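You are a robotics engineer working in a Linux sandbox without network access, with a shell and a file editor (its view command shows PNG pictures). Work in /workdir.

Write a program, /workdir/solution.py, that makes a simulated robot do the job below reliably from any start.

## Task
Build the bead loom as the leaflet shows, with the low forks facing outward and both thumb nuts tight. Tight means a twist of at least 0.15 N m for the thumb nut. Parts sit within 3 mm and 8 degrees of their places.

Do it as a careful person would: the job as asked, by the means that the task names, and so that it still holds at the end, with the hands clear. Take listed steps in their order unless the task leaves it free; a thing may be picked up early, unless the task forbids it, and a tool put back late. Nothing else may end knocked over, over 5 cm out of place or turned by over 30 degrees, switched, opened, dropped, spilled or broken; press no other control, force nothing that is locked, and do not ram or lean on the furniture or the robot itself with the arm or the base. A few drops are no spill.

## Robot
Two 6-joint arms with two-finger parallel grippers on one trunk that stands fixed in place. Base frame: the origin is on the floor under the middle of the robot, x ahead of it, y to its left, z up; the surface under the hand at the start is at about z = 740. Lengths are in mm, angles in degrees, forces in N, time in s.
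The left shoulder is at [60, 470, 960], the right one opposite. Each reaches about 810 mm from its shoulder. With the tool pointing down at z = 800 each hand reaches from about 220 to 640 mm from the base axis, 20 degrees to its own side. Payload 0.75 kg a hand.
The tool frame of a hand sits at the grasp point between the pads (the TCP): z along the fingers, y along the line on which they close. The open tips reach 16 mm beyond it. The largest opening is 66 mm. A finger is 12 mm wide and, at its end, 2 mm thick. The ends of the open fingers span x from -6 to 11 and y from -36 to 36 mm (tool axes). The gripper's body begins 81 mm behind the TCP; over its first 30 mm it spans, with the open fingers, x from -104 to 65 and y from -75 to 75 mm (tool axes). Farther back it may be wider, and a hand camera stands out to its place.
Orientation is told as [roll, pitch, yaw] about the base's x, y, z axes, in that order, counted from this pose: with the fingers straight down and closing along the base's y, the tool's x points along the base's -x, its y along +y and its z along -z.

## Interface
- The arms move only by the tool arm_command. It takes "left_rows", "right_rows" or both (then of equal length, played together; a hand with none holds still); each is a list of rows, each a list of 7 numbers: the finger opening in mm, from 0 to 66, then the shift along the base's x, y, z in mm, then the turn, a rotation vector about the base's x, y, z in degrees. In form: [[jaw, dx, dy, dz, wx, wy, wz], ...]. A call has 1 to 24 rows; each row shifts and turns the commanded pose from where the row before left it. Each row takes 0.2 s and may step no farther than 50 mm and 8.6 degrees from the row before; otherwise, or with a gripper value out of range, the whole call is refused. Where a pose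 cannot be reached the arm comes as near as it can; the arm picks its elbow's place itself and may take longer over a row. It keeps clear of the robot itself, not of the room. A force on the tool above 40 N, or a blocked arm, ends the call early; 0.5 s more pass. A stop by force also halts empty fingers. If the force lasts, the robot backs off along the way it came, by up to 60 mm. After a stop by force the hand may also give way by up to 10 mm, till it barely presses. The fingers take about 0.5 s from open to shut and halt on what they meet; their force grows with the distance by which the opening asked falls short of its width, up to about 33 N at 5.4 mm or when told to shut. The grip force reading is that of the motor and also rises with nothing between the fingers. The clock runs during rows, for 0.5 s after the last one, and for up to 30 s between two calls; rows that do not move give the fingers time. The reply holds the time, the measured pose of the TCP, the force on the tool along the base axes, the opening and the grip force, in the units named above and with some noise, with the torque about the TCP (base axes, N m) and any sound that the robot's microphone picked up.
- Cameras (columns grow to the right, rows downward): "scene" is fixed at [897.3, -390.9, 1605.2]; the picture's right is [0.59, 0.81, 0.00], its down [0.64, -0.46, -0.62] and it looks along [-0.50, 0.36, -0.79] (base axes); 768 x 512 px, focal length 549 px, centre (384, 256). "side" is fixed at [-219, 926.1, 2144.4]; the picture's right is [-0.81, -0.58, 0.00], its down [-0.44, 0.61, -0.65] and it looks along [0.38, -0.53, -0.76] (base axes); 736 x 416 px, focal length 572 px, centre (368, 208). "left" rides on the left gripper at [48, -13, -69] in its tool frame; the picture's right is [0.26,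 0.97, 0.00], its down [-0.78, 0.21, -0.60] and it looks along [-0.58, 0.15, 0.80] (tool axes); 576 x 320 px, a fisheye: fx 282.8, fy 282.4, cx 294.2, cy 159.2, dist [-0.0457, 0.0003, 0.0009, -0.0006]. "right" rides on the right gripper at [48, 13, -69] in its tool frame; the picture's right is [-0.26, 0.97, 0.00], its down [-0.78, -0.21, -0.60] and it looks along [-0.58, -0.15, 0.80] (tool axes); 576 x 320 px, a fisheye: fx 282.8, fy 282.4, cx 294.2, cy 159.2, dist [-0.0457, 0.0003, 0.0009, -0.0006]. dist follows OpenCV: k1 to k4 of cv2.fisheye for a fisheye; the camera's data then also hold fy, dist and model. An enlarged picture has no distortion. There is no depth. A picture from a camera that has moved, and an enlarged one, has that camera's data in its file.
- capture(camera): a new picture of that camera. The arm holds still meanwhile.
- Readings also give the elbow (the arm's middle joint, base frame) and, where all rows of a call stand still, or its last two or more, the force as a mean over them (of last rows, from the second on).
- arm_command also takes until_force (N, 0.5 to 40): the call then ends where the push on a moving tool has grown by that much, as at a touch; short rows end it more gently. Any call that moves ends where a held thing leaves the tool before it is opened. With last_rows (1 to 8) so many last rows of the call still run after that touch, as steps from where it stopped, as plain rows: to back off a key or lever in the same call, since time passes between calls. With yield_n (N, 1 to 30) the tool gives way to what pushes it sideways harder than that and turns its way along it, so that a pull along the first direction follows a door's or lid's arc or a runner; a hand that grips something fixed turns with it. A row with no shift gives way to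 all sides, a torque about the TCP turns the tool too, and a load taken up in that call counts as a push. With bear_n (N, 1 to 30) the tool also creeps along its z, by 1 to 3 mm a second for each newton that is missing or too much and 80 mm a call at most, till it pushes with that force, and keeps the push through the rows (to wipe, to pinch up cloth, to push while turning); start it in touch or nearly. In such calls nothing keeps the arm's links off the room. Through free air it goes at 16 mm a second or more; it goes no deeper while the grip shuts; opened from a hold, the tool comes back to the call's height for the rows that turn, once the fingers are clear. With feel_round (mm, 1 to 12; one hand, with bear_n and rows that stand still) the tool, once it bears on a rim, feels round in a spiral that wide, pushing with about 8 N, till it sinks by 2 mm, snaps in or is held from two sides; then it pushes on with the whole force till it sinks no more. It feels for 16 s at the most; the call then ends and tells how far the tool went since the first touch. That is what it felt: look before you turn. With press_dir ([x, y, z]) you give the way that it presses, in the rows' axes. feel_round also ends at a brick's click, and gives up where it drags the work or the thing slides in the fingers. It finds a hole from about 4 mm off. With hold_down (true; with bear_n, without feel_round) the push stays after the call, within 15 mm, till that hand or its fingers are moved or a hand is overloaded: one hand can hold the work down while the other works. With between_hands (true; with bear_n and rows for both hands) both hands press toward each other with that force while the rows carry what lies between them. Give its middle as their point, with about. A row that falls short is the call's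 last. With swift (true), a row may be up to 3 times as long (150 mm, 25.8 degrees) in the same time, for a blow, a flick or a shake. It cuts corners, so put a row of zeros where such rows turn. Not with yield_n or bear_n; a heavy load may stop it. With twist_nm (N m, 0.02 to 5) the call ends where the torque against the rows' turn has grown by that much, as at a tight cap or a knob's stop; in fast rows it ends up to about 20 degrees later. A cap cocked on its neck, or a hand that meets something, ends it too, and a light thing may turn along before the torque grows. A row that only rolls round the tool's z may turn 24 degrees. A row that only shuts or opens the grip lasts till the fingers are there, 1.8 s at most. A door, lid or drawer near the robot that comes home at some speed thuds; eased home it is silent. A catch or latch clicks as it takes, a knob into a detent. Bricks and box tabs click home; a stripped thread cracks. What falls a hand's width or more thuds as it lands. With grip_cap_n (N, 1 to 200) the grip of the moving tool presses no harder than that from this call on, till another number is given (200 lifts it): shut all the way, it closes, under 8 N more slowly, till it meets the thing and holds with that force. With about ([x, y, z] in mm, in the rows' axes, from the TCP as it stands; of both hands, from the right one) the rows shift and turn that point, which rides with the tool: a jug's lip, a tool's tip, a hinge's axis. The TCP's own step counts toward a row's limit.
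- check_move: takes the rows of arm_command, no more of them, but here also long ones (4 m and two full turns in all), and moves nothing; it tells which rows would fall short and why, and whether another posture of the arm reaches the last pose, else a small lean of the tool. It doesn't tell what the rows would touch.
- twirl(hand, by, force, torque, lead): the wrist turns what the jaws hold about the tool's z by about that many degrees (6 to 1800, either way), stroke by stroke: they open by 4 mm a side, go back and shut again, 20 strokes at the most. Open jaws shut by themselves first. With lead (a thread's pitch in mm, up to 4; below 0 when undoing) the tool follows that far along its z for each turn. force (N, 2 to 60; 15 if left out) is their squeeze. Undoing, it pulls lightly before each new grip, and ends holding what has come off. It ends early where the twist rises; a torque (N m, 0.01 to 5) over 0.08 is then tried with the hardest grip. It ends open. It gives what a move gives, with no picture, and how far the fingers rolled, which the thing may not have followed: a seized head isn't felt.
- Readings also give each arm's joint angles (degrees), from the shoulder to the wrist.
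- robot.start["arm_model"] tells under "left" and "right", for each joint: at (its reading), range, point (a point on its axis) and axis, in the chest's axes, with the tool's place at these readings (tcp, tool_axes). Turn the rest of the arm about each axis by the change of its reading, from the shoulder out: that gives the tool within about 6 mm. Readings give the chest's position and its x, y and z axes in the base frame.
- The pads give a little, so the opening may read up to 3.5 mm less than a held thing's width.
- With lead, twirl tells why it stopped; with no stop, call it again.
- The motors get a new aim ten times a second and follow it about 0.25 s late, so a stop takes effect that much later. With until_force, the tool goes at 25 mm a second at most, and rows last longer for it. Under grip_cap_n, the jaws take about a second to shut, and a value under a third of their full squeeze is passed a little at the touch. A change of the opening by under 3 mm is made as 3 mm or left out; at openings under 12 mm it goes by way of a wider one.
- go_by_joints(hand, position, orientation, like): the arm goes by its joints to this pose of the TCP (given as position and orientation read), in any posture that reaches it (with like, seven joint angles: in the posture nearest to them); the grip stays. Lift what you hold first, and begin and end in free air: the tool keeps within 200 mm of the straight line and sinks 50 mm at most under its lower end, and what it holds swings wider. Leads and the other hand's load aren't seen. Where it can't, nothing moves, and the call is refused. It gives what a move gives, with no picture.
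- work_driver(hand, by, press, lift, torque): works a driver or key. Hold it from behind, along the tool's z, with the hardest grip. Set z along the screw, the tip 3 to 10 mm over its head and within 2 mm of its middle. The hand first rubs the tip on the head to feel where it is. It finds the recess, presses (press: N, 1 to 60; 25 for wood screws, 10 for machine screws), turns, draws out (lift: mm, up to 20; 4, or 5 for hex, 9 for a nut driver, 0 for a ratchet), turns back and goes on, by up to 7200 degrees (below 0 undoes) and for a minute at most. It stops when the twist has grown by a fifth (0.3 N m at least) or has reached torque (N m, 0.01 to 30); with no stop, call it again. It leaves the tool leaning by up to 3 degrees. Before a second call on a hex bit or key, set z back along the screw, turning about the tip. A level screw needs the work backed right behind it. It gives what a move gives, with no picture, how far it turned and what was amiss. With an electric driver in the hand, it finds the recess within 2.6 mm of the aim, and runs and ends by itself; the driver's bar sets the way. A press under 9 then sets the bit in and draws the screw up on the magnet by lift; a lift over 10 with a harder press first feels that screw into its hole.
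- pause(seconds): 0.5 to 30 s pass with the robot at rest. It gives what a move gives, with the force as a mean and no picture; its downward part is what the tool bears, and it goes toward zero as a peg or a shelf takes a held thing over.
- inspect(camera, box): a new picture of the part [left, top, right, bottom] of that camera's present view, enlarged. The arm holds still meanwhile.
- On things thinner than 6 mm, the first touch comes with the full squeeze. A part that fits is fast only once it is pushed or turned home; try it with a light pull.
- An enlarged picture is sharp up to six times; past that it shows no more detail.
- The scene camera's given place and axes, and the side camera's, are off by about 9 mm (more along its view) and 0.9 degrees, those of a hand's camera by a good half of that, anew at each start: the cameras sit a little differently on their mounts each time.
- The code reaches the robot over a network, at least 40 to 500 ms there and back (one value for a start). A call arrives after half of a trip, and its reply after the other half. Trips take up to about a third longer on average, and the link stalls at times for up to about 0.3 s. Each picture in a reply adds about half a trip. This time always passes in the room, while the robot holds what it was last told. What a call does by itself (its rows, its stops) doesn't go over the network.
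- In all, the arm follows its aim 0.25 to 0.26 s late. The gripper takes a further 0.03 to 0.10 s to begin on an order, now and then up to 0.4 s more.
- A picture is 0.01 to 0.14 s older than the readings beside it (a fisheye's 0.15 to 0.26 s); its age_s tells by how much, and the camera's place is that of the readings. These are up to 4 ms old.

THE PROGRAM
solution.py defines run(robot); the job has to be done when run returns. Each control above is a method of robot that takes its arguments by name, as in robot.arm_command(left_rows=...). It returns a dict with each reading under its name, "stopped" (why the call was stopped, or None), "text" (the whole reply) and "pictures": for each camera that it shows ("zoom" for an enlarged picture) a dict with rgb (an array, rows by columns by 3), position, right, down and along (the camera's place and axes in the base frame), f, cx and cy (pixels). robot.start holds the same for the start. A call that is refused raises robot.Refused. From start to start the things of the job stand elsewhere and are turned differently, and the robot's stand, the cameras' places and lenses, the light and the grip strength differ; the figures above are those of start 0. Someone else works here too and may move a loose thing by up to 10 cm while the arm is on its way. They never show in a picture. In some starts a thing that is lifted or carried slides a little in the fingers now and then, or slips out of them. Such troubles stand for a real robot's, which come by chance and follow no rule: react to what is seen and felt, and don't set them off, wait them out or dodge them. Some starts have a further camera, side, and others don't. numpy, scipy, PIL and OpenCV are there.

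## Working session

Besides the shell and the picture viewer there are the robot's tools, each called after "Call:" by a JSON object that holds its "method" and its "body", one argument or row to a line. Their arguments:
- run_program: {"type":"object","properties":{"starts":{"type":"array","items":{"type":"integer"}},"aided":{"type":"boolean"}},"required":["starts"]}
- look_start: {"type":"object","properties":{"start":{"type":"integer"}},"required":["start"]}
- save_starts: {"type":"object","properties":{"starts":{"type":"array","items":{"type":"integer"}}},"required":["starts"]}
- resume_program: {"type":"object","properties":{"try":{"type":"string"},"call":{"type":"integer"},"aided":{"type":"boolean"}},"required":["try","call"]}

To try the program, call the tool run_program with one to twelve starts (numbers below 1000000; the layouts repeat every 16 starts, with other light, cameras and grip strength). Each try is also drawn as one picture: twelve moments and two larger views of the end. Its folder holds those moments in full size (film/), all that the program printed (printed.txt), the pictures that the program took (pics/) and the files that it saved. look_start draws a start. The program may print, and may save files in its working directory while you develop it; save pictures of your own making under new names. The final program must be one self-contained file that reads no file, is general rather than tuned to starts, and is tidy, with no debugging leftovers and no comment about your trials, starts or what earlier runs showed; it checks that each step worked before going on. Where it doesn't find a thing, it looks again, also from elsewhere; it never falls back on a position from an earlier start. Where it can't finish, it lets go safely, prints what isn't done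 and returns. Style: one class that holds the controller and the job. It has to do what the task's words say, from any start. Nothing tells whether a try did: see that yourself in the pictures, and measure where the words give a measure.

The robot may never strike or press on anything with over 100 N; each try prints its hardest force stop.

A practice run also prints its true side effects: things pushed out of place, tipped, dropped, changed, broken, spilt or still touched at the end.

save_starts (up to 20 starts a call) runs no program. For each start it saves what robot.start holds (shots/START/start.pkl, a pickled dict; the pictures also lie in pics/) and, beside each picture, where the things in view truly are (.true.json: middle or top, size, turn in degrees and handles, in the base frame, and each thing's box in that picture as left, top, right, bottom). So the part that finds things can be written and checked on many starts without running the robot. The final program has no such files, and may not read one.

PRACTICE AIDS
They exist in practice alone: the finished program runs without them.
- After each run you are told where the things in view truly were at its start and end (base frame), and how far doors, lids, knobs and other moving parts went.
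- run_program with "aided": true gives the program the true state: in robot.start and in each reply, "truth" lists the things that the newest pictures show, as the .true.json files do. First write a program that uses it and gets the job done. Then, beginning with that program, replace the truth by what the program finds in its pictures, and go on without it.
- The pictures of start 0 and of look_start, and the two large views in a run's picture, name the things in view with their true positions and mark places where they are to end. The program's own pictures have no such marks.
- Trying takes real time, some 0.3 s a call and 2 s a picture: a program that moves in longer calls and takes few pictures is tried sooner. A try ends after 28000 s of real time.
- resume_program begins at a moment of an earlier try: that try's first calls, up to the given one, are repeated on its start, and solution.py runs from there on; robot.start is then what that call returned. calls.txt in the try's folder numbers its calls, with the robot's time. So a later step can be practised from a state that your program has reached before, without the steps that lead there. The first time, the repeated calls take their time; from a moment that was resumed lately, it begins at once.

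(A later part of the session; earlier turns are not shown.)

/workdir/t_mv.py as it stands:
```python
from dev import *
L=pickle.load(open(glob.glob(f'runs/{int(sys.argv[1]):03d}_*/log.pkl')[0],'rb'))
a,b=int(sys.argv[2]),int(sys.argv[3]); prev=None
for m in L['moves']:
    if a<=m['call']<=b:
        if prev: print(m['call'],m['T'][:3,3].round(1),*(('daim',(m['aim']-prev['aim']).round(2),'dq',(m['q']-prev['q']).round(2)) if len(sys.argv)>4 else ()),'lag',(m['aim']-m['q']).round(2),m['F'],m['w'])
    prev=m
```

```bash
cd /workdir && cat src/g_choose*
```

```text
    # ----------------------------------------------------------------------- choosing grips

    def pose_cost(self, arm, pose, opening, obstacles):
        """What it costs to bring the hand down to a pose and take it away again."""
        cost = strain(arm, pose)
        for lift in (0, 25, 50):
            if cost < np.inf:
                room = self.clearance(arm, shifted(pose, UP * lift), opening, obstacles)
                cost += np.inf if room < 3 else max(10 - room, 0) ** 2 / 60
        return cost

    def hold_at(self, arm, thing, place, hold, obstacles):
        """The cost of a grip on the thing at this place, and the turn of the thing onto itself that makes it cheapest."""
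        options = []
        for turn in thing.kind.turns:
            tool = place @ turn @ hold.pose
            if tool[2, 2] < -0.6:
                lean = (angle_between(tool[:3, 2], -UP) / 42) ** 2
                options.append((strain(arm, tool) + lean, lean, tool, turn))
        best = np.inf, None
        for rough, lean, tool, turn in sorted(options, key=lambda option: option[0]):
            if rough >= best[0]:
                break
            cost = lean + self.pose_cost(arm, tool, min(hold.width + 16, 66), obstacles)
            if cost < best[0]:
                best = cost, turn
        return best

    def holds(self, thing, place, grips, obstacles):
        """The ways to hold the thing at this place, the cheapest first."""
        options = []
        for arm, hold in itertools.product(self.arms, grips):
            cost, turn = self.hold_at(arm, thing, place, hold, obstacles)
            if cost < np.inf:
                options.append(Record(arm=arm, grip=hold, turn=turn, cost=cost + hold.cost / 2))
        return sorted(options, key=lambda option: option.cost)

    def cheapest_with(self, options, thing, place, obstacles):
        """Of these ways to hold the thing somewhere, the one that costs least when it has to serve at this place too."""
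        best = Record(cost=np.inf)
        for option in options:
            if option.cost + option.grip.cost / 2 >= best.cost:
                continue
            cost, turn = self.hold_at(option.arm, thing, place, option.grip, obstacles)
            cost += option.cost + option.grip.cost / 2
            if cost < best.cost:
                best = Record(arm=option.arm, grip=option.grip, cost=cost, start=option.turn, end=turn)
        return best

    def free_spots(self, thing, arms, obstacles, keep_off=None):
        """Places on the table and on the base where the thing can stand and these arms reach it, the best first."""
        base = self.pose(self.base)
        spots = [(None, flat(x, y, TABLE)) for x in np.arange(self.front + thing.kind.size + 10, self.back - 90, 25)
                 for y in range(-450, 451, 25)]
        spots = [(None, spot) for _, spot in spots if keep_off is None or gaps(keep_off, spot[None, :3, 3]).min() > 65]
        spots += [(self.base, base @ flat(x, y, PLATE)) for x in range(-70, 71, 20) for y in range(-5, 76, 20)
                  if y + thing.kind.size < 105]
        places = np.array([spot[:3, 3] for _, spot in spots])
        cost = sum(np.maximum(np.linalg.norm(places[:, :2] - arm.shoulder[:2], axis=1) - 500, 0) ** 2 for arm in arms) / 4000
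        room = np.min([distances(carry(inverse(pose), places + UP * 15), sort.shape.bulks) if sort is not self.base.kind else
                       np.where(places[:, 2] > TABLE + 1, 99, distances(carry(inverse(pose), places), sort.shape.bulks))
                       for pose, sort in obstacles], 0) - thing.kind.size
        cost += np.where(room < 12, np.inf, np.maximum(45 - room, 0) ** 2 / 600)
        cost += np.linalg.norm(places - self.pose(thing)[:3, 3], axis=1) / 800
        return [spots[index] for index in distinct(places, -cost, 38, 6)]

    def set_aside(self, thing, takes, finishes=None, keep_off=None):
        """The cheapest move of the thing to a free spot, from which one of the finishing grips has to serve."""
        obstacles, best = self.obstacles([thing]), Record(cost=np.inf)
        arms = [options[0].arm for options in (takes, finishes) if options]
        for parent, spot in self.free_spots(thing, arms, obstacles, keep_off):
            for yaw in [0] if thing.sort in ("spool", "nut", "cup") else range(0, 360 if thing.sort == "upright" else 180, 30):
                place = spot @ flat(0, 0, thing.kind.stand, yaw)
                move = self.cheapest_with(takes[:10], thing, place, obstacles)
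                if finishes and move.cost < best.cost:
                    move.cost += self.cheapest_with(finishes[:10], thing, place, obstacles).cost
                if move.cost < best.cost:
                    best, move.parent, move.seat = move, parent, None
                    move.pose = inverse(self.pose(parent)) @ place if parent else place
        return best

    def seat_holds(self, thing, seat):
        grips = [hold for hold in thing.kind.grips if thing.sort != "nut" or hold.lean == 0]
        return self.holds(thing, self.pose(self.base) @ seat.pose, grips, self.obstacles([thing]))

    def next_move(self, things, seat):
        """The cheapest way to bring one of the things to the seat, or else to a spot where it can be gripped anew."""
        finishes, place = self.seat_holds(things[0], seat), self.pose(self.base) @ seat.pose
        moves, starts = [], []
        for thing in things:
            obstacles = self.obstacles([thing])
            takes = self.holds(thing, self.pose(thing), thing.kind.grips, obstacles)
            fitting = [take for take in takes if any(take.arm is end.arm and take.grip is end.grip for end in finishes)]
            move = self.cheapest_with(fitting, thing, place, obstacles)
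            move.thing, move.parent, move.pose, move.seat = thing, self.base, seat.pose, seat
            moves.append(move)
            if takes:
                starts.append((takes, thing))
        if starts and finishes:
            takes, thing = min(starts, key=lambda start: start[0][0].cost)
            if min(move.cost for move in moves) > takes[0].cost + finishes[0].cost + PASS_ON:
                move = self.set_aside(thing, takes, finishes)
                if move.cost == np.inf and takes[0].cost > 1.5:
                    move = self.set_aside(thing, takes)
                    move.cost += 3 * PASS_ON
                move.thing, move.cost = thing, move.cost + PASS_ON
                moves.append(move)
        best = min(moves, key=lambda move: move.cost)
        if best.cost == np.inf:
            raise Setback(f"no grip brings the {things[0].name} to its place")
        return best

    # ----------------------------------------------------------------------- choosing where the base stands

    def stand(self):
        pose = self.pose(self.base)
        return np.array([*pose[:2, 3], heading(pose[:2, 0])])

    def stand_cost(self, stands):
        """How hard the open seats are to reach, for each of these stands of the base."""
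        total = np.zeros(stands.shape[:-1])
        for seat in (seat for step in self.steps for seat in step if not seat.thing and seat.sort != "spool"):
            sort = self.kinds[seat.sort]
            if not hasattr(seat, "wrists"):
                seat.wrists = wrist_places(self.arms[0], seat.pose, sort.grips[:1 if seat.sort == "nut" else None], sort.turns)
            wrists, costs = spun(stands, seat.wrists[0]), seat.wrists[1]
            rack = {"upright": self.block, "roller": self.cradle, "bar": self.cradle}.get(seat.sort)
            efforts = [(reach_strain(arm, wrists) * (2 if seat.sort == "nut" else 1) + costs).min(-1)
                       + (PASS_ON if rack and self.pose(rack)[1, 3] * arm.side > 0 else 0) for arm in self.arms]
            total += np.minimum(*efforts)
        if any(not seat.thing for seat in self.steps[-1]):
            spots = spun(stands, rectangle(0, 35, PLATE, 70, 40, 70))[..., :2]
            total += sum(np.maximum(np.linalg.norm(spots - arm.shoulder[:2], axis=-1) - 580, 0) ** 2
                         for arm in self.arms).min(-1) / 1200
        overhang = self.front - spun(stands, rectangle(0, 0, 0, 160, 95, 40))[..., 0].min(-1)
        return total + np.maximum(overhang, 0) ** 2 / 600

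    def slides(self, start):
        """All short and long pulls at a mortise that may follow a start, each with its cost."""
        ways = np.array([about_z(angle)[:2, 0] for angle in range(0, 360, 15)])
        walls = np.vstack([carry(self.pose(rack), rectangle(0, 0, 0, 100, 62, 8)[:, :3]) for rack in (self.block, self.cradle)]
                          + [line((self.back - 30, -300, 0), (self.back - 30, 300, 0), 10)[:, :3]])
        loose = [thing for thing in self.known() if thing.kind.grips and not thing.parent and not thing.holder]
        places = np.array([self.pose(thing)[:3, 3] for thing in loose]).reshape(-1, 3)
        sizes = np.array([thing.kind.size for thing in loose])
        least_gap = min(14, gaps(start.stand, walls).min() - 0.5)
        leeway = np.minimum(sizes + 14, gaps(start.stand, places) - 0.5)
        options = []
        for arm, seat in itertools.product(self.arms, (seat for seat in self.steps[3] if not seat.thing)):
            handle = seat.pose[:3, 3]
            if length((spun(start.stand, handle[None])[0] - arm.shoulder)[:2]) > 650:
                continue
            stands = slid(start.stand, handle, ways, 24)
            span = np.linalg.norm((spun(stands, handle[None])[..., 0, :] - arm.shoulder)[..., :2], axis=-1)
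            blocked = (gaps(stands, walls).min(-1) < least_gap) | (span > 650) | (span < 270) | (stands[..., 0] < self.front + 55)
            swept = np.maximum.accumulate(gaps(stands, places) < leeway, 1) | start.swept
            effort = start.effort + 1.2 + np.arange(1, 25) * STRIDE / 150 + np.maximum.accumulate(span.clip(570) - 570, 1) / 50
            costs = effort + swept.sum(-1) * 2.0 + self.stand_cost(stands)
            for way, step in np.argwhere(~np.maximum.accumulate(blocked, 1)):
                pull = Record(arm=arm, handle=handle, track=stands[way, :step + 1], way=ways[way])
                options.append(Record(pulls=start.pulls + [pull], stand=stands[way, step], swept=swept[way, step],
                                      effort=effort[way, step], cost=costs[way, step], loose=loose))
        return options

    def slide_plans(self):
        """Sequences of up to three pulls that leave the base at a better stand, the best first."""
        here = Record(pulls=[], stand=self.stand(), swept=False, effort=0.0)
        plans, starts = [], [here]
        for _ in range(3):
            options = [option for start in starts for option in self.slides(start)]
            if not options:
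                break
            places = np.array([option.stand for option in options]) * (1, 1, 2.5)
            starts = [options[index] for index in distinct(places, [-option.cost for option in options], 35, 10)]
            plans += starts
        limit = self.stand_cost(here.stand) - 1.0
        return sorted((plan for plan in plans if plan.cost < limit), key=lambda plan: plan.cost)
```

```bash
cd /workdir && cat src/h_skills*
```

```text
    # ----------------------------------------------------------------------- taking and placing

    def take(self, move):
        """Looks at the thing from close by, grips it as planned and lifts it clear."""
        arm, hold, thing = move.arm, move.grip, move.thing
        planned = self.pose(thing)
        arm.jaw = 66.0
        self.travel(arm, shifted(planned @ move.start @ hold.pose, UP * 70), 1)
        view = self.look(arm)
        if thing.parent:
            self.observe(view, thing.parent, whole=thing.parent is not self.base)
        if not self.observe(view, thing):
            raise Setback(f"the {thing.name} is not where it was")
        place = self.pose(thing) @ move.start
        goal = place @ hold.pose
        arm.jaw = min(hold.width + 16, 66.0)
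        self.steer(arm, shifted(goal, UP * 45), shifted(goal, UP * 20))
        self.settle(arm, goal, np.array([0, 0, 10.0]), 0, 1.3)
        self.set_jaw(arm, 0)
        if abs(arm.opening + 1.0 - hold.width) > 3.5:
            self.set_jaw(arm, hold.width + 16)
            raise Setback(f"the grip on the {thing.name} missed")
        rest = inverse(self.tool(arm)) @ place
        rest[1, 3] -= carry(rest, hold.pose[:3, 3] + hold.pose[:3, 2] * 10)[1]
        self.put(thing, rest, spread(1, 0.6, 0.8, 2, 2, 2), holder=arm)
        arm.width = arm.opening
        self.rise(arm, 45)

    def see_held(self, arm, view):
        """Measures how the held thing lies in the fingers, where it may have slid."""
        thing = arm.held
        for slide in (spread(1, 0.1, 1, 0.5, 2.5, 0.5), spread(5, 0.5, 6, 2, 10, 3)):
            self.loosen(thing.slot, slide)
            if abs(arm.opening - arm.width) < 3 and self.observe(view, thing):
                return
        raise Setback(f"the {thing.name} is not seen in the hand")

    def hover(self, arm, parent, pose, mouth):
        """Brings the held thing to just above the mouth of its place, looking at both on the way.

        Gives the tool's goal and the point of the tool at which the thing will touch first."""
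        thing = arm.held

        def goal():
            return (self.pose(parent) @ pose if parent else pose) @ inverse(self.in_hand(thing))

        self.travel(arm, shifted(goal(), UP * (mouth + 48)), 1)
        for height in (mouth + 20, mouth + 13):
            view = self.look(arm)
            if parent and not self.observe(view, parent):
                raise Setback(f"the {parent.name} is not where it was")
            self.see_held(arm, view)
            self.steer(arm, shifted(goal(), UP * height), rest=int(height > mouth + 15))
        point = carry(self.in_hand(thing), (0, 0, -TENON * (thing.sort == "upright")))
        self.settle(arm, goal(), point, mouth + 2, 0.8 if mouth else 2.0)
        return goal(), point

    def insert(self, arm, goal, point, mouth):
        """Lowers the held thing all the way, stirring it where it bears on a rim."""
        left, radii = self.lower(arm, goal, point, mouth), [5.0, 3.5, 2.5, 1.5]
        while left > (2.2 if mouth else 4.0):
            if not radii:
                raise Setback(f"the {arm.held.name} does not go in")
            self.stir(arm, point, radii.pop())
            stuck, left = left, self.miss(arm, goal, point)[1]
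            if left < stuck - 1.5:
                left = self.lower(arm, goal, point, mouth)

    def let_go(self, arm, parent, pose, doubt):
        """Opens the fingers, draws the hand up and looks where the thing has come to rest."""
        thing = arm.held
        self.unload(arm)
        self.set_jaw(arm, arm.opening + 15)
        self.put(thing, pose, doubt, parent)
        self.rise(arm, 60)
        self.confirm(arm, thing)

    def confirm(self, arm, thing):
        self.set_jaw(arm, 66)
        view = self.look(arm)
        if thing.parent:
            self.observe(view, thing.parent)
        if not self.observe(view, thing):
            raise Setback(f"the {thing.name} is not where it was put")

    def misfit(self, thing, seat):
        """By how many millimetres and degrees the thing is off its seat."""
        off = inverse(self.pose(self.base) @ seat.pose) @ self.pose(thing)
        axes = {"upright": (0, 2), "roller": (1,), "bar": (1,)}.get(thing.sort, (2,))
        cosine = min(abs(off[axis, axis]) if axis == 1 else off[axis, axis] for axis in axes)
        return length(off[:3, 3]), math.acos(np.clip(cosine, -1, 1)) / RADIAN

    def carry_out(self, move):
        """Takes a thing and puts it at a seat or a free spot."""
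        arm, thing, seat = move.arm, move.thing, move.seat
        self.take(move)
        if seat and thing.sort == "nut":
            self.screw_on(arm, seat)
        else:
            mouth = seat.depth if seat else 0.0
            self.insert(arm, *self.hover(arm, move.parent, move.pose @ move.end, mouth), mouth)
            self.let_go(arm, move.parent, move.pose @ move.end, SEATED if seat else STANDING)
        if seat:
            shift, turn = self.misfit(thing, seat)
            if shift > 2.7 or turn > 6:
                raise Setback(f"the {thing.name} is not fully in its place")
            seat.thing, thing.done = thing, True

    # ----------------------------------------------------------------------- thumb nuts

    def stroke(self, arm, nut, angle, **options):
        """Turns the gripped nut clockwise about its own axis; tells whether the stroke ran to its end."""
        start, axis, aims = tool_pose(arm, arm.aim), frame((NUT_OFFSET, 0, 0)), []
        for turn in np.linspace(0, angle, math.ceil(angle / 7.9) + 1)[1:]:
            aims.append(joint_angles(arm, start @ axis @ flat(0, 0, 0, turn) @ inverse(axis)))
        centre = arm.centre
        whole = self.play(arm, aims, **options)
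        arm.centre = centre
        if abs(arm.opening - arm.width) > 3:
            raise Setback("the thumb nut left the fingers")
        return whole

    def see_nut(self, arm, nut):
        """Looks at the nut on its stud, with which the base may have been drawn along."""
        self.loosen(self.base.slot, spread(3, 3, 0.01, 0.01, 0.01, 1))
        self.loosen(nut.slot, spread(0.1, 0.1, 1, 0.3, 0.3, 0.1))
        view = self.look(arm)
        if not (self.observe(view, self.base) and self.observe(view, nut)):
            raise Setback("the thumb nut is not seen on its stud")

    def regrip(self, arm, nut):
        """Opens the fingers, turns the wrist back and grips the nut again, the tips just clear of the spool.

        Gives the twist that the empty wrist needed, which is its own friction."""
        self.set_jaw(arm, 42)
        back = np.r_[arm.aim[:5], -STROKE / 2 * arm.side]
        turn = tool_pose(arm, back)[:3, :3] - tool_pose(arm, arm.aim)[:3, :3]
        self.nudge(arm, [back, joint_angles(arm, shifted(tool_pose(arm, back), -turn[:, 0] * NUT_OFFSET))], 1)
        friction = -arm.twist
        self.see_nut(arm, nut)
        point, foot = np.array([NUT_OFFSET, 0, 16]), self.pose(nut)[:3, 3]
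        goal = frame(foot, self.tool(arm)[:3, :3]) @ frame(-point)
        arm.free = None
        for count in range(18):
            beside, above = self.miss(arm, goal, point)
            if above < max(TABLE + NUT_FOOT + 0.5 - foot[2], -3):
                self.steer(arm, shifted(goal, UP * 3))
                self.nudge(arm, [arm.aim + np.eye(6)[1] * (arm.sag - (arm.aim - arm.q)[1]) / 2])
            elif above < 4.2 + count / 10 and beside < 1.3 + count / 15:
                break
            elif self.sink(arm, goal, point, 2.0 * (above >= 4.2)):
                self.unload(arm)
                break
        beside, above = self.miss(arm, goal, point)
        if above < 7 and beside < 3:
            self.set_jaw(arm, 0)
        if abs(arm.opening - 23) > 2.5:
            raise Setback("the grip on the thumb nut missed")
        arm.width = arm.opening
        return friction

    def tighten(self, arm, nut, friction):
        """Turns on in small steps while the twist rises; gives the twist that the nut has borne twice."""
        twists = [0.0, 0.0]
        while len(twists) < 14 and arm.q[5] * arm.side < 162 and sorted(twists)[-2] < FIRM_TWIST + 0.02:
            if not self.stroke(arm, nut, 4, rest=2):
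                break
            twists.append(arm.twist - friction)
            if twists[-1] < max(twists) - 0.04 or (len(twists) > 6 and max(twists) < 0.12):
                break
        return sorted(twists)[-2]

    def screw_on(self, arm, seat):
        """Sets the held nut on its stud and turns it, stroke by stroke, until it is tight."""
        nut = arm.held
        turn = min(nut.kind.turns, key=lambda turn: abs(STROKE / 2 + arm.side * joint_angles(
            arm, self.pose(self.base) @ seat.pose @ turn @ inverse(self.in_hand(nut)))[5]))
        start = shifted(seat.pose @ turn, UP * (seat.depth - LEAD_IN))
        goal, point = self.hover(arm, self.base, start, LEAD_IN)
        self.lower(arm, goal, point, LEAD_IN)
        in_hand = self.in_hand(nut)
        self.put(nut, start, spread(0.3, 0.3, 1, 1, 1, 1), self.base)
        for _ in range(3):
            self.stroke(arm, nut, STROKE / 3)
            if self.miss(arm, goal, point)[1] > 2:
                self.stir(arm, point, 2.0)
        if self.miss(arm, goal, point)[1] > 2:
            self.put(nut, in_hand, spread(1, 1, 1, 2, 2, 2), holder=arm)
            raise Setback("the thumb nut does not go onto its stud")
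        self.run_down(arm, nut)

    def run_down(self, arm, nut):
        """Turns the nut stroke by stroke until the twist rises, then tightens it."""
        frictions, borne = [], []
        for _ in range(16):
            frictions.append(self.regrip(arm, nut))
            friction = max(np.median(frictions), 0.05)
            if max(borne, default=0) < 0.14 and self.stroke(arm, nut, STROKE, twist_nm=0.1) and arm.twist < friction + 0.15:
                nut.rest = shifted(nut.rest, -UP * np.clip(self.pose(nut)[2, 3] - TABLE - NUT_FOOT, 0, PITCH * STROKE / 360))
                continue
            borne.append(self.tighten(arm, nut, friction))
            if max(borne) > (FIRM_TWIST if len(borne) < 3 else TIGHT):
                self.set_jaw(arm, 42)
                self.rise(arm, 50)
                self.set_jaw(arm, 66)
                return self.see_nut(arm, nut)
        raise Setback("the thumb nut does not get tight")

    # ----------------------------------------------------------------------- sliding the base

    def pull(self, pull):
        """Draws the base along a planned track by the shut fingertips in a mortise."""
        arm, obstacles = pull.arm, self.obstacles(self.family(self.base)[:1])
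        stands = [self.stand(), *pull.track]

        def tool_at(stand, hold):
            return flat(*stand[:2], TABLE, stand[2]) @ frame(pull.handle) @ hold.pose

        def cost(hold):
            poses = [tool_at(stands[index], hold) for index in (0, len(stands) // 2, -1)]
            if trunk_distance(carry(shifted(poses[-1], np.r_[pull.way * 18, -6]), hand_points(0, arm.side))) < 0:
                return np.inf
            return hold.cost + sum(self.pose_cost(arm, pose, 0, obstacles) for pose in poses) / 3

        hold = min(handle_grips(), key=cost)
        if cost(hold) == np.inf:
            return False
        arm.jaw = 66.0
        self.travel(arm, shifted(tool_at(self.stand(), hold), UP * 70), 1)
        if not self.observe(self.look(arm), self.base):
            raise Setback("the base is not where it was")
        self.set_jaw(arm, 0)
        goal, tip = tool_at(self.stand(), hold), np.array([2.8, 0, 16])
        self.steer(arm, shifted(goal, UP * 28))
        self.settle(arm, goal, tip, 11, 2.0)
        if self.lower(arm, goal, tip, 9) > 4:
            raise Setback("the fingertips did not find the mortise")
        for first in range(0, len(pull.track), 6):
            leg = pull.track[first:first + 6]
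            self.drag(arm, [tool_at(stand, hold) for stand in leg], tip, pull.way)
            beside = self.miss(arm, tool_at(leg[-1], hold), tip)[0]
            self.put(self.base, flat(*leg[-1, :2], TABLE, leg[-1, 2]), spread(8 + beside, 8 + beside, 0.3, 0.1, 0.1, 4))
            if not self.observe(self.look(arm), self.base):
                raise Setback("the base is not where it was drawn")
            if length((self.stand() - leg[-1]) * (1, 1, 2.5)) > 18:
                break
        self.ease(arm)
        self.rise(arm, 50)
        self.loosen(self.base.slot, spread(2, 2, 0.05, 0.02, 0.02, 1))
        self.set_jaw(arm, 66)
        if not self.observe(self.look(arm), self.base):
            raise Setback("the base is not where it was drawn")
        return True

    def drag(self, arm, track, tip, way):
        """Leads the loaded fingertips along a track, the aim running ahead as far as it takes."""
        goal = track[-1]
        for _ in range(len(track) + 6):
            here = carry(self.tool(arm), tip)
            left = (carry(goal, tip) - here)[:2] @ way
            if left < 3 or length(tool_pose(arm, arm.aim)[:3, 3] - arm.read[:3, 3]) > 40:
                break
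            near = track[max(len(track) - 1 - int(left / STRIDE), 0)]
            off = (carry(near, tip) - here - UP * 1.5) * (0.5, 0.5, 0.8)
            off[:2] += way * (min(left, 14) - off[:2] @ way)
            spin = wrapped(heading(near[:2, 1]) - heading(self.tool(arm)[:2, 1]))
            change = np.linalg.solve(self.point_slopes(arm, tip), np.r_[off, 0, 0, spin / 2])
            if trunk_distance(carry(tool_pose(arm, arm.aim + change), hand_points(0, arm.side))) < -5:
                break
            self.nudge(arm, [arm.aim + change / 2, arm.aim + change])

    def ease(self, arm):
        """Takes the aim back to where the hand has got, so that it no longer pulls."""
        aim = tool_pose(arm, arm.aim)
        self.nudge(arm, [joint_angles(arm, shifted(aim, (arm.read - aim)[:3, 3] * (1, 1, 0)))])

    def bring_base_near(self):
        """Slides the base, with loose parts first set out of its way, until the open seats are within easy reach."""
        for _ in range(12):
            for plan in self.slide_plans():
                swept = [thing for thing, hit in zip(plan.loose, plan.swept) if hit]
                if swept:
                    takes = self.holds(swept[0], self.pose(swept[0]), swept[0].kind.grips, self.obstacles(swept[:1]))
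                    move = self.set_aside(swept[0], takes, keep_off=np.vstack([pull.track for pull in plan.pulls]))
                    if move.cost < np.inf:
                        move.thing = swept[0]
                        self.carry_out(move)
                        break
                elif self.pull(plan.pulls[0]):
                    break
            else:
                return

    # ----------------------------------------------------------------------- the job

    def candidates(self, seat):
        if seat.colour:
            return [self.spools[seat.colour]]
        return [thing for thing in self.things if thing.sort == seat.sort and not thing.done]

    def hardest(self, seats):
        """The seat that is worst to reach goes first, while the others leave it room."""
        return max(seats, key=lambda seat: min([way.cost for way in self.seat_holds(self.candidates(seat)[0], seat)] + [99]))

    def assemble(self):
        for step in self.steps:
            while any(not seat.thing for seat in step):
                seat = self.hardest([seat for seat in step if not seat.thing])
                while not seat.thing:
                    self.carry_out(self.next_move(self.candidates(seat), seat))
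```

```bash
cd /workdir && cat dev.py devrun.py sol_aided.py solution.py mk.sh lg.sh lf.sh t_plan.py lay.py mont.py
```

```text
import sys,pickle,glob,json,time; sys.path.insert(0,'/workdir')
_src=''.join(open(_f).read() for _f in sorted(glob.glob('/workdir/src/*.py'))); exec(compile(_src,'/workdir/build.py','exec'))
from mont import mont
np.set_printoptions(precision=2,suppress=True,linewidth=190)
def read_pose(r,h):
    a=r[h+'_orientation']; return frame(r[h+'_position'],about_z(a[2])@about_y(a[1])@about_x(a[0])@TOOL_DOWN)
def P(run,n): return pickle.load(open(glob.glob(f'/workdir/runs/{run:03d}_*')[0]+f'/p{n:03d}.pkl','rb'))
def bgr(view): return np.clip(np.exp(view.image)-25,0,255).astype('u1')[...,::-1].copy()
def draw(view,items,im=None,k=1,text=''):
    if im is None: im=cv2.resize(bgr(view),None,fx=k,fy=k,interpolation=cv2.INTER_CUBIC)
    for shape,pose,bl,*c in items:
        p,t=contours(view,shape,pose,bl)
        if not len(p): continue
        px,n=imaged(view,pose,p,t); o,m=edge_offsets(view,px,n,1.2)
        for u,mm in zip(px,m):
            cv2.circle(im,tuple(int(round(((x+.5)*k-.5)*16)) for x in u),int(16*1.0),c[0] if c else ((0,255,0) if mm>.4 else (255,0,255)),-1,cv2.LINE_AA,4)
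    if text: cv2.putText(im,text,(4,16),0,.5,(0,0,0),3); cv2.putText(im,text,(4,16),0,.5,(255,255,0),1)
    return im
def rectify(view,pose,x0,x1,y0,y1,res,grid=10):
    xs=np.arange(x0,x1,res); ys=np.arange(y1,y0,-res); X,Y=np.meshgrid(xs,ys)
    im=sample(bgr(view),project(view,carry(pose,np.stack([X,Y,0*X],-1))))
    if grid:
        o=im.copy()
        for x in range(int(np.ceil(x0/grid))*grid,int(x1)+1,grid):
            c=int(round((x-x0)/res)); cv2.line(o,(c,0),(c,len(ys)),(255,255,0)); cv2.putText(im,str(x),(c+2,12),0,.4,(255,0,0))
        for y in range(int(np.ceil(y0/grid))*grid,int(y1)+1,grid):
            c=int(round((y1-y)/res)); cv2.line(o,(0,c),(len(xs),c),(255,255,0)); cv2.putText(im,str(y),(2,c-2),0,.4,(255,0,0))
        im=cv2.addWeighted(im,.7,o,.3,0)
    return im
from scipy.optimize import least_squares
def fish_to_pin(p,f=230,size=576):
    u,v=np.meshgrid(np.arange(size)-size/2+.5,np.arange(size)-size/2+.5); r=np.hypot(u,v)/f; th=np.arctan(r); k=p['dist']
    td=th*(1+k[0]*th**2+k[1]*th**4+k[2]*th**6+k[3]*th**8); s=td/np.maximum(r,1e-9)/f
    im=cv2.remap(p['rgb'],(p['f']*u*s+p['cx']-.5).astype('f4'),(p['fy']*v*s+p['cy']-.5).astype('f4'),cv2.INTER_CUBIC,borderMode=cv2.BORDER_REPLICATE)
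    return dict(p,rgb=im,f=f,cx=size/2,cy=size/2)
def param_fit(model,x0,sig,widths=(6,4,3,2,1.5,1.2,1.2),mask=None):
    """model(x)-> list of (view,points,tangents) with constant counts."""
    x=np.array(x0,float); sig=np.array(sig,float)
    for w in widths:
        tg=[]
        for i,(v,p,t) in enumerate(model(x)):
            px,n=imaged(v,np.eye(4),p,t); o,m=edge_offsets(v,px,n,w); m=m*inside(v,px)
            if mask is not None: m=m*mask(i,x,v,p)
            tg.append((px+n*o[:,None],n,np.sqrt(m)/(.7*w)))
        def res(x): return np.concatenate([((project(v,p)-a)*n).sum(1)*m for (v,p,t),(a,n,m) in zip(model(x),tg)]+[(x-x0)/sig])
        s=least_squares(res,x,x_scale=sig,max_nfev=3); x=s.x
    r=s.fun[:-len(x)]; print('rms',np.sqrt((r**2).sum()/sum((m**2).sum() for a,n,m in tg)),'merit',np.mean(np.concatenate([m**2 for a,n,m in tg]))*(.7*w)**2)
    return x
def seg(a,b,n):
    a=np.array(a,float);b=np.array(b,float); return np.c_[a+np.outer((np.arange(n)+.5)/n,b-a),np.tile(unit(b-a),(n,1))]
def dots(view,p,t,k=1,text=''):
    im=cv2.resize(bgr(view),None,fx=k,fy=k,interpolation=cv2.INTER_CUBIC)
    px,n=imaged(view,np.eye(4),p,t); o,m=edge_offsets(view,px,n,1.2)
    for u,mm in zip(px,m):
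        if abs(u).max()<2000: cv2.circle(im,tuple(int(round(((x+.5)*k-.5)*16)) for x in u),16,((0,255,0) if mm>.4 else (255,0,255)),-1,cv2.LINE_AA,4)
    if text: cv2.putText(im,text,(4,16),0,.5,(255,255,0),1)
    return im

def PN(run,n):
    D=glob.glob(f'/workdir/runs/{run:03d}_*')[0]; f=sorted(g for g in glob.glob(D+'/pics/*.png') if not g.split('/')[-1].startswith('000'))[n-1]
    for g in sorted(glob.glob(D+'/fits/*.pkl')):
        F=pickle.load(open(g,'rb'))
        if F['n']==n: return dict(F['pic'],rgb=cv2.imread(f)[...,::-1].copy())
from dev import *
import traceback,os
class Spy:
    """Wraps the robot: counts calls and pictures, keeps odd reply lines."""
    def __init__(s,robot,pr): s.robot=robot; s.start=robot.start; s.Refused=robot.Refused; s.pr=pr; s.calls=0; s.npic=0; s.last=robot.start; s.truth=robot.start.get('truth'); s.hist=[]
    def __getattr__(s,name):
        f=getattr(s.robot,name)
        def call(**kw):
            r=f(**kw); s.calls+=1
            if name in('inspect','capture'): s.npic+=1; s.pic=list(r['pictures'].values())[0]
            if 'left_position' in r: s.last=r
            if r.get('truth'): s.truth=r['truth']
            ex=[l for l in r['text'].split('\n') if l and not l.startswith(('left_','right_','chest','t:','truth')) and 'joints allow' not in l]
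            if name not in('inspect','capture') and (ex or r.get('stopped')): s.pr('  !!',name,r.get('stopped'),ex)
            return r
        return call
class Dev(LoomBuilder):
    verbose=1
    def __init__(s,robot):
        s.f=open('log.txt','w'); s.spy=Spy(robot,s.pr); s.nfit=0; s.moves=[]; os.makedirs('fits',exist_ok=True); s.label=''
        super().__init__(s.spy)
    def pr(s,*a): print(f'[{s.spy.calls}]',*a,file=s.f,flush=True)
    def observe(s,view,thing,*a,**k):
        s.label=thing.name+('(held)' if thing.holder else ''); r=super().observe(view,thing,*a,**k); s.label=''; return r
    def look(s,arm):
        v=super().look(arm); v.n=s.spy.npic; v.pic=s.spy.pic; return v
    def look_from(s,cam,box):
        v=super().look_from(cam,box); v.n=s.spy.npic; v.pic=s.spy.pic; return v
    def sight(s,view,shape,where,blockers):
        f=super().sight(view,shape,where,blockers); s.nfit+=1
        if not hasattr(view,'n'): view.n=s.spy.npic; view.pic=s.spy.pic
        s.pr(f'  fit{s.nfit} pic{view.n} {s.label} score {f.score:.2f} n {f.count} sur {f.surprise:.1f}',f.twist.round(1))
        cv2.imwrite(f'fits/{s.nfit:03d}.jpg',draw(view,[(shape,f.pose,blockers)],text=f'{s.nfit} {s.label} {f.score:.2f}'),[cv2.IMWRITE_JPEG_QUALITY,92])
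        pickle.dump(dict(n=view.n,pic={k:v for k,v in view.pic.items() if k!='rgb'},pose=view.pose,shape=shape,expected=where(s.mean),doubt=f.doubt,bl=blockers,fit=f.pose,score=f.score,label=s.label),open(f'fits/{s.nfit:03d}.pkl','wb'))
        return f
    def play(s,arm,aims,rest=0,**k):
        r=super().play(arm,aims,rest,**k); L=s.spy.last
        s.moves.append(dict(call=s.spy.calls,h=arm.name,aim=arm.aim,q=arm.q,centre=arm.centre,T=s.tool(arm),F=L[arm.name+'_force'],M=L[arm.name+'_moment'],w=arm.opening)); return r
    def settle(s,arm,goal,point,height,tol):
        c=s.spy.calls
        try: super().settle(arm,goal,point,height,tol)
        finally: s.pr('  settle',round(height,1),np.round(s.miss(arm,goal,point),2),'rot',twist_between(goal,s.tool(arm))[3:].round(1),s.spy.calls-c,'calls')
    def lower(s,arm,goal,point,mouth):
        c=s.spy.calls; r=super().lower(arm,goal,point,mouth); s.pr('  lower',np.round(s.miss(arm,goal,point),2),'F',arm.force,s.spy.calls-c,'calls'); return r
    def stir(s,arm,point,radius):
        s.pr('  STIR',radius); return super().stir(arm,point,radius)
    def carry_out(s,m):
        checkpoint(s); s.pr('MOVE',m.thing.name,s.pose(m.thing)[:3,3].round(),m.arm.name,'lean',m.grip.lean,'w',m.grip.width,'cost',round(m.cost,1),'to','seat' if m.seat else 'base' if m.parent else 'table',m.pose[:3,3].round()); return super().carry_out(m)
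    def pull(s,p):
        checkpoint(s); s.pr('PULL',p.arm.name,p.handle,s.stand().round(1),'->',p.track[-1].round(1)); r=super().pull(p); s.pr('  pulled',s.stand().round(1)); return r
    def misfit(s,thing,seat):
        r=super().misfit(thing,seat); s.pr('  misfit',thing.name,np.round(r,1)); return r
    def stroke(s,arm,nut,angle,**k):
        r=super().stroke(arm,nut,angle,**k); s.pr('  stroke',angle,r,'q6',round(arm.q[5]),'M',round(arm.twist,2),'w',arm.opening,'off',carry(inverse(s.tool(arm)),s.pose(nut)[:3,3]).round(1),'z',round(s.pose(nut)[2,3]-TABLE,1)); return r
    def report(s,t): s.pr('REPORT',t); print(t)
    def snap(s,P,rad,tag,cams=None):
        for cam in s.cameras:
            if cams and cam.name not in cams: continue
            p=cam.picture; v=Record(pose=nudged(camera_pose(p),s.mean[cam.slot]),f=p['f'],centre=np.array([p['cx'],p['cy']]))
            u=project(v,np.array(P,float)); h=p['f']*rad/length(P-v.pose[:3,3]); H,W=p['rgb'].shape[:2]
            b=[max(0,u[0]-h*1.4),max(0,u[1]-h),min(W,u[0]+h*1.4),min(H,u[1]+h)]
            if b[2]-b[0]>20 and b[3]-b[1]>20:
                im=s.spy.inspect(camera=cam.name,box=[int(x) for x in b])['pictures']['zoom']['rgb'][...,::-1].copy(); cv2.putText(im,f'{s.spy.calls} {tag}',(4,20),0,.7,(255,255,0),2); cv2.imwrite(f'snap_{s.spy.npic:03d}_{tag}.jpg',im)
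    def from_truth(s):
        tr=s.spy.start['truth']; T=lambda n:[t for t in tr if n in t['name']]; D=spread(3,3,.05,.02,.02,1.5)
        def at(t): return flat(*t['centre'][:2],TABLE,t['yaw'])
        s.put(s.base,at(T('base')[0]),spread(1,1,.05,.02,.02,.5))
        u=T('upright'); c=np.mean([t['centre'] for t in u],0); s.put(s.block,flat(*c[:2],TABLE,u[0]['yaw'])@flat(-4,0,0),D)
        u=T('roller')+T('spring'); c=np.mean([t['centre'] for t in u],0); s.put(s.cradle,flat(*c[:2],TABLE,u[0]['yaw']),D)
        for th,(x,y) in zip(s.uprights,SOCKETS): s.put(th,flat(x,y,PLATE),spread(.4,.3,.2,1,.7,1),s.block)
        for th,x,z in zip(s.rollers+s.bars,(-75,25,-25,75),(21,21,19,19)): s.put(th,flat(x,0,z),spread(.8,1.5,.5,.3,.1,.7),s.cradle)
        for c,th in s.spools.items(): s.put(th,at(T(c)[0]),D)
        for th,t in zip(s.nuts,T('nut')): s.put(th,at(t),D)
        s.put(s.cup,at(T('cup')[0]),D)
        near=[s.pose(t)[0,3]-t.kind.size for t in s.things if not t.parent and t.kind.grips]
        s.front=min(300,min(near)-5); s.back=max(650,max(carry(s.pose(t),t.kind.shape.edges[:,:3])[:,0].max() for t in s.things)+20)
    def save(s):
        pickle.dump(dict(moves=s.moves,mean=s.mean),open('log.pkl','wb'))
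        for a in s.arms: s.pr(a.name,'zeros',s.mean[a.zeros],'mount',s.mean[a.mount],'eye',s.mean[a.eye])
        for t in s.known(): s.pr(t.name,s.pose(t)[:3,3].round(1),rotation_vector(s.pose(t)[:3,:3]).round(1))
def guarded(d,f):
    try: f()
    except Exception: d.pr(traceback.format_exc())
    d.save()
def checkpoint(d):
    pickle.dump({k:v for k,v in d.__dict__.items() if k not in('robot','spy','f','moves')},open(f'ck_{d.spy.calls}.pkl','wb'))
def restore(robot,run,call):
    d=Dev.__new__(Dev); d.__dict__.update(pickle.load(open(glob.glob(f'/workdir/runs/{run:03d}_*/ck_{call}.pkl')[0],'rb')))
    d.f=open('log.txt','w'); d.robot=d.spy=Spy(robot,d.pr); d.spy.calls=call; d.moves=[]; os.makedirs('fits',exist_ok=True); return d
def calibrate(d):
    for a in d.arms: d.park(a)
    for a in d.arms: d.look(a)
    B=d.pose(d.base)
    for a in d.arms:
        for spin,lean,up in ((0,30,170),(80,10,130),(-80,20,130)):
            P=np.array([B[0,3]-20,B[1,3]-60*a.side,TABLE+PLATE]); R=about_z(heading(P-a.shoulder))@about_y(-lean)@about_z(spin)@TOOL_DOWN
            d.travel(a,frame(P-R[:,2]*up,R),1); d.observe(d.look(a),d.base)
import sys; sys.path.insert(0,'/workdir')
from devrun import *
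def run(robot):
    d=Dev(robot)
    def job():
        d.from_truth(); calibrate(d); d.bring_base_near(); d.assemble()
        for a in d.arms: d.park(a)
    guarded(d,job)
import sys; sys.path.insert(0,'/workdir')
from devrun import *
def run(robot):
    d=restore(robot,26,286); d.arms[0].adrift=True
    def job():
        d.assemble()
        for a in d.arms: d.park(a)
    guarded(d,job)
cat /workdir/src/*.py > /workdir/build.py
#!/bin/bash
cat $(ls -d /workdir/runs/* | tail -${1:-1} | head -1)/log.txt
#!/bin/bash
# filtered log: lf.sh [n-th last run]
/workdir/lg.sh $1 | cut -c1-170 | awk '(!/ fit/ || ($0 ~ /sur ([4-9]|[0-9][0-9])/) || /score 0\.[0-5]/) && !/^ *[~^]+$/ && !/File "(\/workdir\/devrun|solution)/'
from dev import *
from lay import layout
from devrun import Dev
import os
def fake(s):
    st=pickle.load(open(f'/workdir/shots/{s}/start.pkl','rb')); st['truth']=layout(s)
    os.chdir('/tmp'); d=Dev(Record(start=st,Refused=Exception)); d.from_truth(); os.chdir('/workdir'); return d
def picture(d,tracks=()):
    im=np.full((620,1200,3),255,'u1'); px=lambda p:np.int32(np.c_[600-p[:,1],780-p[:,0]])
    for t in d.known():
        for u in px(carry(d.pose(t),t.kind.shape.edges[:,:3])): cv2.circle(im,tuple(map(int,u)),1,(0,0,0),-1)
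    for k,tr in enumerate(tracks):
        for u in px(spun(tr[-1],d.base.kind.shape.edges[:,:3])): cv2.circle(im,tuple(map(int,u)),2,[(255,0,0),(0,160,0),(0,0,255)][k%3],-1)
    for a in d.arms: cv2.circle(im,tuple(map(int,px(a.shoulder[None])[0])),585,(180,180,180),2)
    cv2.line(im,(0,int(780-d.front)),(1200,int(780-d.front)),(0,180,255),2)
    return im
if __name__=='__main__':
  ims=[]
  for s in map(int,sys.argv[1:]):
    d=fake(s); t=time.time(); plans=d.slide_plans(); c0=float(d.stand_cost(d.stand()))
    txt=f'{s}: {d.stand().round()} cost {c0:.1f}'
    if plans:
        p=plans[0]; txt+=f' -> {p.stand.round()} {float(d.stand_cost(p.stand)):.1f} pulls {[(u.arm.name[0],len(u.track)*10) for u in p.pulls]} swept {p.swept.sum()}'
    print(txt,f'{time.time()-t:.1f}s'); im=picture(d,[u.track for u in plans[0].pulls] if plans else ()); cv2.putText(im,str(s),(10,50),0,1.6,(0,0,0),3); ims.append(im)
    t=time.time(); out=[]
    def do(m,th):
        d.put(th,m.pose,np.eye(6),m.parent); out.append(f"{th.sort[:3]}{'' if m.seat else '>B' if m.parent else '>T'}:{m.arm.name[0]}{m.grip.lean}{'e' if m.grip.width==56 else ''}({m.cost:.1f})")
    try:
        if plans:
            for th,sw in zip(p.loose,p.swept):
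                if sw: do(d.set_aside(th,d.holds(th,d.pose(th),th.kind.grips,d.obstacles([th])),keep_off=np.vstack([u.track for u in p.pulls])),th)
            d.put(d.base,flat(*p.stand[:2],TABLE,p.stand[2]),np.eye(6))
        for step in d.steps:
            def cand(se): return [d.spools[se.colour]] if se.colour else [x for x in d.things if x.sort==se.sort and not x.done]
            for se in sorted(step,key=lambda se:-min([h.cost for h in d.seat_holds(cand(se)[0],se)]+[99])):
                for k in range(3):
                    m=d.next_move(cand(se),se); do(m,m.thing)
                    if m.seat: m.thing.done=True; se.thing=m.thing; break
    except Exception as e: out.append('FAIL '+repr(e))
    print('    ',' '.join(out),f'{time.time()-t:.0f}s',flush=True)
  cv2.imwrite(f'v/plan{sys.argv[1]}.jpg',mont(ims,4,480))
import json,glob,numpy as np,pickle
def layout(s):
    th={}
    for f in sorted(glob.glob(f'/workdir/shots/{s}/pics/*.true.json')):
        for t in json.load(open(f))['things']:
            th[(t['name'],tuple(t['centre']))]=t
    return list(th.values())
if __name__=='__main__':
    for s in range(16):
        L=layout(s); st=pickle.load(open(f'shots/{s}/start.pkl','rb'))
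        print(s,len(L),list(st['pictures']),np.round(st['pictures']['scene']['position']),' '.join(f"{t['name'].split()[-1] if 'spool' not in t['name'] else t['name'].split()[0]}({t['centre'][0]:.0f},{t['centre'][1]:.0f}"+(f",{t['yaw']:.0f})" if t['size'][0]>100 else ')') for t in L if t['name'] not in('loom upright','warp roller','spring bar')))
import sys, cv2, numpy as np
def mont(ims, cols, w=None):
    if w: ims=[cv2.resize(i,(w,int(i.shape[0]*w/i.shape[1])),interpolation=cv2.INTER_AREA if w<i.shape[1] else cv2.INTER_CUBIC) for i in ims]
    h=max(i.shape[0] for i in ims); ww=max(i.shape[1] for i in ims)
    rows=(len(ims)+cols-1)//cols
    out=np.zeros((rows*h,cols*ww,3),np.uint8)
    for k,i in enumerate(ims):
        out[(k//cols)*h:(k//cols)*h+i.shape[0],(k%cols)*ww:(k%cols)*ww+i.shape[1]]=i
    return out
if __name__=='__main__':
    out,cols,w=sys.argv[1],int(sys.argv[2]),int(sys.argv[3])
    ims=[]
    for f in sys.argv[4:]:
        im=cv2.imread(f)
        ims.append(im)
    cv2.imwrite(out,mont(ims,cols,w or None))
```

```bash
cd /workdir && sh mk.sh && cp sol_aided.py solution.py && python3 -c "import solution" && echo ok
```

```text
ok
```

Call:
{"method": "run_program", "body": {
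  "starts": [9],
  "aided": true
}}

```text
start 9: the program ran to its end; ended at 76 s after 44 calls; force stops 0; side effects: w loom base is still touched; picture: runs/028_start9/film.png
truly, at the start (base frame, mm): loom base middle [401.0, -8.0, 773.0], turned -92.0 degrees; loom upright middle [493.0, 377.0, 790.0], turned -91.0 degrees; loom upright middle [421.0, 378.0, 790.0], turned -91.0 degrees; loom upright middle [491.0, 281.0, 790.0], turned -91.0 degrees; loom upright middle [419.0, 282.0, 790.0], turned -91.0 degrees; warp roller middle [489.0, -250.0, 761.0], turned -108.0 degrees; spring bar middle [473.0, -298.0, 759.0], turned -108.0 degrees; warp roller middle [458.0, -345.0, 761.0], turned -108.0 degrees; spring bar middle [442.0, -393.0, 759.0], turned -108.0 degrees; teal thread spool middle [301.0, 212.0, 758.0], turned 159.0 degrees; red thread spool middle [556.0, -170.0, 758.0], turned -88.0 degrees; bead cup middle [274.0, -282.0, 754.0], turned -170.0 degrees; thumb nut middle [293.0, 323.0, 746.0], turned 46.0 degrees; thumb nut middle [266.0, -465.0, 746.0], turned -118.0 degrees; parts block middle [456.0, 333.0, 749.0], turned -91.0 degrees; bar cradle middle [465.0, -322.0, 751.0], turned -108.0 degrees
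truly, at the end (base frame, mm): loom base middle [390.0, -10.0, 773.0], turned -88.0 degrees; loom upright middle [493.0, 377.0, 790.0], turned -91.0 degrees; loom upright middle [421.0, 378.0, 790.0], turned -91.0 degrees; loom upright middle [491.0, 281.0, 790.0], turned -91.0 degrees; loom upright middle [419.0, 282.0, 790.0], turned -91.0 degrees; warp roller middle [489.0, -250.0, 761.0], turned -108.0 degrees; spring bar middle [473.0, -298.0, 759.0], turned -108.0 degrees; warp roller middle [458.0, -345.0, 761.0], turned -108.0 degrees; spring bar middle [442.0, -393.0, 759.0], turned -108.0 degrees; teal thread spool middle [301.0, 212.0, 758.0], turned 159.0 degrees; red thread spool middle [556.0, -170.0, 758.0], turned -88.0 degrees; bead cup middle [274.0, -282.0, 754.0], turned -170.0 degrees; thumb nut middle [293.0, 323.0, 746.0], turned 46.0 degrees; thumb nut middle [266.0, -465.0, 746.0], turned -118.0 degrees; parts block middle [456.0, 333.0, 749.0], turned -91.0 degrees; leaflet middle [713.0, 18.0, 873.0], turned -84.0 degrees
```

```bash
cd /workdir && ./lg.sh | cut -c1-200 | head -80; python3 t_mv.py 28 25 44 | cut -c1-200
```

```text
[3]   fit1 pic1  score 0.94 n 167 sur 1.3 [ 2.2  5.1  4.6  0.2 -0.  -0.1]
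[4]   fit2 pic2  score 0.95 n 168 sur 2.3 [-7.  -1.3  5.9  0.4 -0.5  0.5]
[7]   fit3 pic3  score 0.87 n 166 sur 1.3 [ 3.8  3.5  5.2  0.  -0.1 -0.1]
[7]   fit4 pic3 base score 0.83 n 294 sur 2.8 [-4.3  4.  -8.2  6.  -4.5 -7.5]
[10]   fit5 pic4  score 0.96 n 163 sur 2.2 [-4.7  7.   4.2  0.1 -0.2  0.3]
[10]   fit6 pic4 base score 0.87 n 239 sur 1.4 [ 2.8  1.2  0.9  0.4 -0.7  0.4]
[13]   fit7 pic5 base score 0.88 n 272 sur 3.4 [ 0.  -2.7  1.7 -0.2 -0.3  0. ]
[17]   fit8 pic6  score 0.90 n 168 sur 2.1 [-4.7 -7.8  1.7  0.5 -0.2  0.4]
[17]   fit9 pic6 base score 0.78 n 282 sur 1.2 [-4.9 -9.3 -0.2 -0.7 -0.5  1.5]
[20]   fit10 pic7  score 0.94 n 169 sur 1.9 [ 2.8 -3.7  2.8  0.1  0.5  0.4]
[20]   fit11 pic7 base score 0.87 n 265 sur 2.2 [-5.8  2.9  1.9  0.7  1.   0.8]
[23]   fit12 pic8 base score 0.88 n 251 sur 1.5 [-0.6 -0.9 -0.4 -0.1  0.2  0.1]
[23] PULL left [-122.   80.   18.] [401.1  -8.4 -92.1] -> [353.4 -38.7 -82.9]
[27]   fit13 pic9 base score 0.85 n 203 sur 2.1 [ 0.6 -1.1 -1.8  0.1 -0.4 -0.1]
[35]   settle 11 [1.46 6.81] rot [ 0.8 -0.3  0.5] 6 calls
[39]   lower [ 0.62 -0.51] F [-2.8  2.9  1.6] 4 calls
[44]   fit14 pic10 base score 0.17 n 64 sur 0.5 [ 0.5 -1.2  0.3 -0.  -0.   0.1]
[44] Traceback (most recent call last):
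  File "/workdir/devrun.py", line 82, in guarded
    try: f()
         ~^^
  File "solution.py", line 6, in job
    d.from_truth(); calibrate(d); d.bring_base_near(); d.assemble()
                                  ~~~~~~~~~~~~~~~~~^^
  File "/workdir/build.py", line 1595, in bring_base_near
    elif self.pull(plan.pulls[0]):
         ~~~~~~~~~^^^^^^^^^^^^^^^
  File "/workdir/devrun.py", line 50, in pull
    checkpoint(s); s.pr('PULL',p.arm.name,p.handle,s.stand().round(1),'->',p.track[-1].round(1)); r=super().pull(p); s.pr('  pulled',s.stand().round(1)); return r
                                                                                                    ~~~~~~~~~~~~^^^
  File "/workdir/build.py", line 1550, in pull
    raise Setback("the base is not where it was drawn")
dev.Setback: the base is not where it was drawn

[44] left zeros [-2.28 -0.16 -0.11  7.93 -1.49  0.78] mount [-3.01  7.9   0.77 -0.07  0.08  0.2 ] eye [ 2.38 -4.49  4.54  0.4  -0.03  0.11]
[44] right zeros [ 0.4   0.01  0.56 -0.98 -1.49  2.84] mount [-1.06  0.37  1.41  0.08  0.1   0.04] eye [-7.54  1.77  5.47  0.29  0.61  0.27]
[44] base [359.9 -34.4 740. ] [  0.    0.  -84.3]
[44] parts block [456.1 333.5 740. ] [  0.   0. -91.]
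[44] bar cradle [ 465.5 -321.5  740. ] [   0.    0. -108.]
[44] teal spool [301. 212. 740.] [  0.   0. 159.]
[44] red spool [ 556. -170.  740.] [  0.   0. -88.]
[44] thumb nut [293. 323. 740.] [ 0.  0. 46.]
[44] thumb nut [ 266. -465.  740.] [   0.    0. -118.]
[44] bead cup [ 274. -282.  740.] [   0.    0. -170.]
[44] upright [491.2 284.9 758. ] [  0.   0. -91.]
[44] upright [419.2 286.1 758. ] [  0.   0. -91.]
[44] upright [492.9 380.9 758. ] [  0.   0. -91.]
[44] upright [420.9 382.1 758. ] [  0.   0. -91.]
[44] warp roller [ 488.7 -250.2  761. ] [   0.    0. -108.]
[44] warp roller [ 457.8 -345.3  761. ] [   0.    0. -108.]
[44] spring bar [ 473.2 -297.7  759. ] [   0.    0. -108.]
[44] spring bar [ 442.3 -392.8  759. ] [   0.    0. -108.]
25 [481.3 108.5 820.1] lag [-0.3  -0.73 -0.47 -0.11 -0.56 -0.34] [-11.2, 9.4, 1.4] 65.9
26 [489.  112.9 834. ] lag [-0.33 -2.14  0.15 -0.06 -0.59  0.12] [12.4, -12.4, -3.2] 65.9
28 [489.4 114.1 835.4] lag [-0.35 -1.86 -0.38  0.21 -0.16  0.12] [9.6, -8.2, -2.0] 0.0
29 [484.3 105.2 793.4] lag [ 0.   -0.59 -0.06  0.01 -0.28  0.16] [0.3, 0.0, 1.6] 0.0
30 [485.  105.9 785.3] lag [ 0.   -0.66  0.02 -0.21 -0.19  0.3 ] [-2.9, 3.1, 1.5] 0.0
31 [484.8 106.9 782.2] lag [ 0.   -0.59  0.09 -0.33 -0.47  0.38] [0.0, 0.1, 2.8] 0.0
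32 [486.1 107.4 778.7] lag [ 0.01 -0.55 -0.11 -0.17 -0.05  0.46] [1.6, -1.2, 2.2] 0.0
33 [486.2 107.6 777.4] lag [ 0.03 -0.49 -0.1  -0.12 -0.06  0.49] [2.0, -1.8, 1.9] 0.0
34 [484.6 109.6 773.4] lag [ 0.03 -0.79 -0.12  0.1  -0.43 -0.36] [-4.2, 3.9, 2.3] 0.0
35 [485.  108.6 771.8] lag [ 0.01 -0.98 -0.08  0.13 -0.45 -0.19] [-5.3, 5.0, 1.4] 0.0
36 [485.9 107.9 771.9] lag [ 0.02 -0.77  0.04  0.09 -0.47 -0.02] [-4.6, 3.1, 2.6] 0.0
37 [486.  107.8 769.6] lag [ 0.   -0.71 -0.03  0.15 -0.38 -0.07] [-3.7, 3.0, 2.6] 0.0
38 [486.  107.9 766.6] lag [ 0.03 -0.69 -0.18  0.08 -0.2  -0.05] [-2.1, 2.6, 2.5] 0.0
39 [486.2 107.8 764.5] lag [ 0.05 -0.77  0.06  0.01 -0.41  0.12] [-2.8, 2.9, 1.6] 0.0
40 [482.9 109.8 763. ] lag [ 1.05 -1.21  0.79  0.41  0.15  0.76] [15.3, -11.2, 1.0] 0.0
41 [475.7 112.1 763.9] lag [ 1.91 -1.02  0.53  0.71  0.41  0.81] [15.5, -7.8, 1.7] 0.0
42 [468.2 112.7 764.9] lag [ 2.73 -0.92  0.59  1.08 -0.03  0.23] [15.5, -5.7, 2.0] 0.0
43 [464.6 112.1 765. ] lag [ 3.89 -0.85  0.72  1.23  0.12  0.58] [15.6, -3.5, 4.0] 0.0
```

```bash
cd /workdir && python3 mont.py v/a.jpg 2 576 runs/028_start9/fits/013.jpg runs/028_start9/fits/014.jpg
```

```text
(no output)
```

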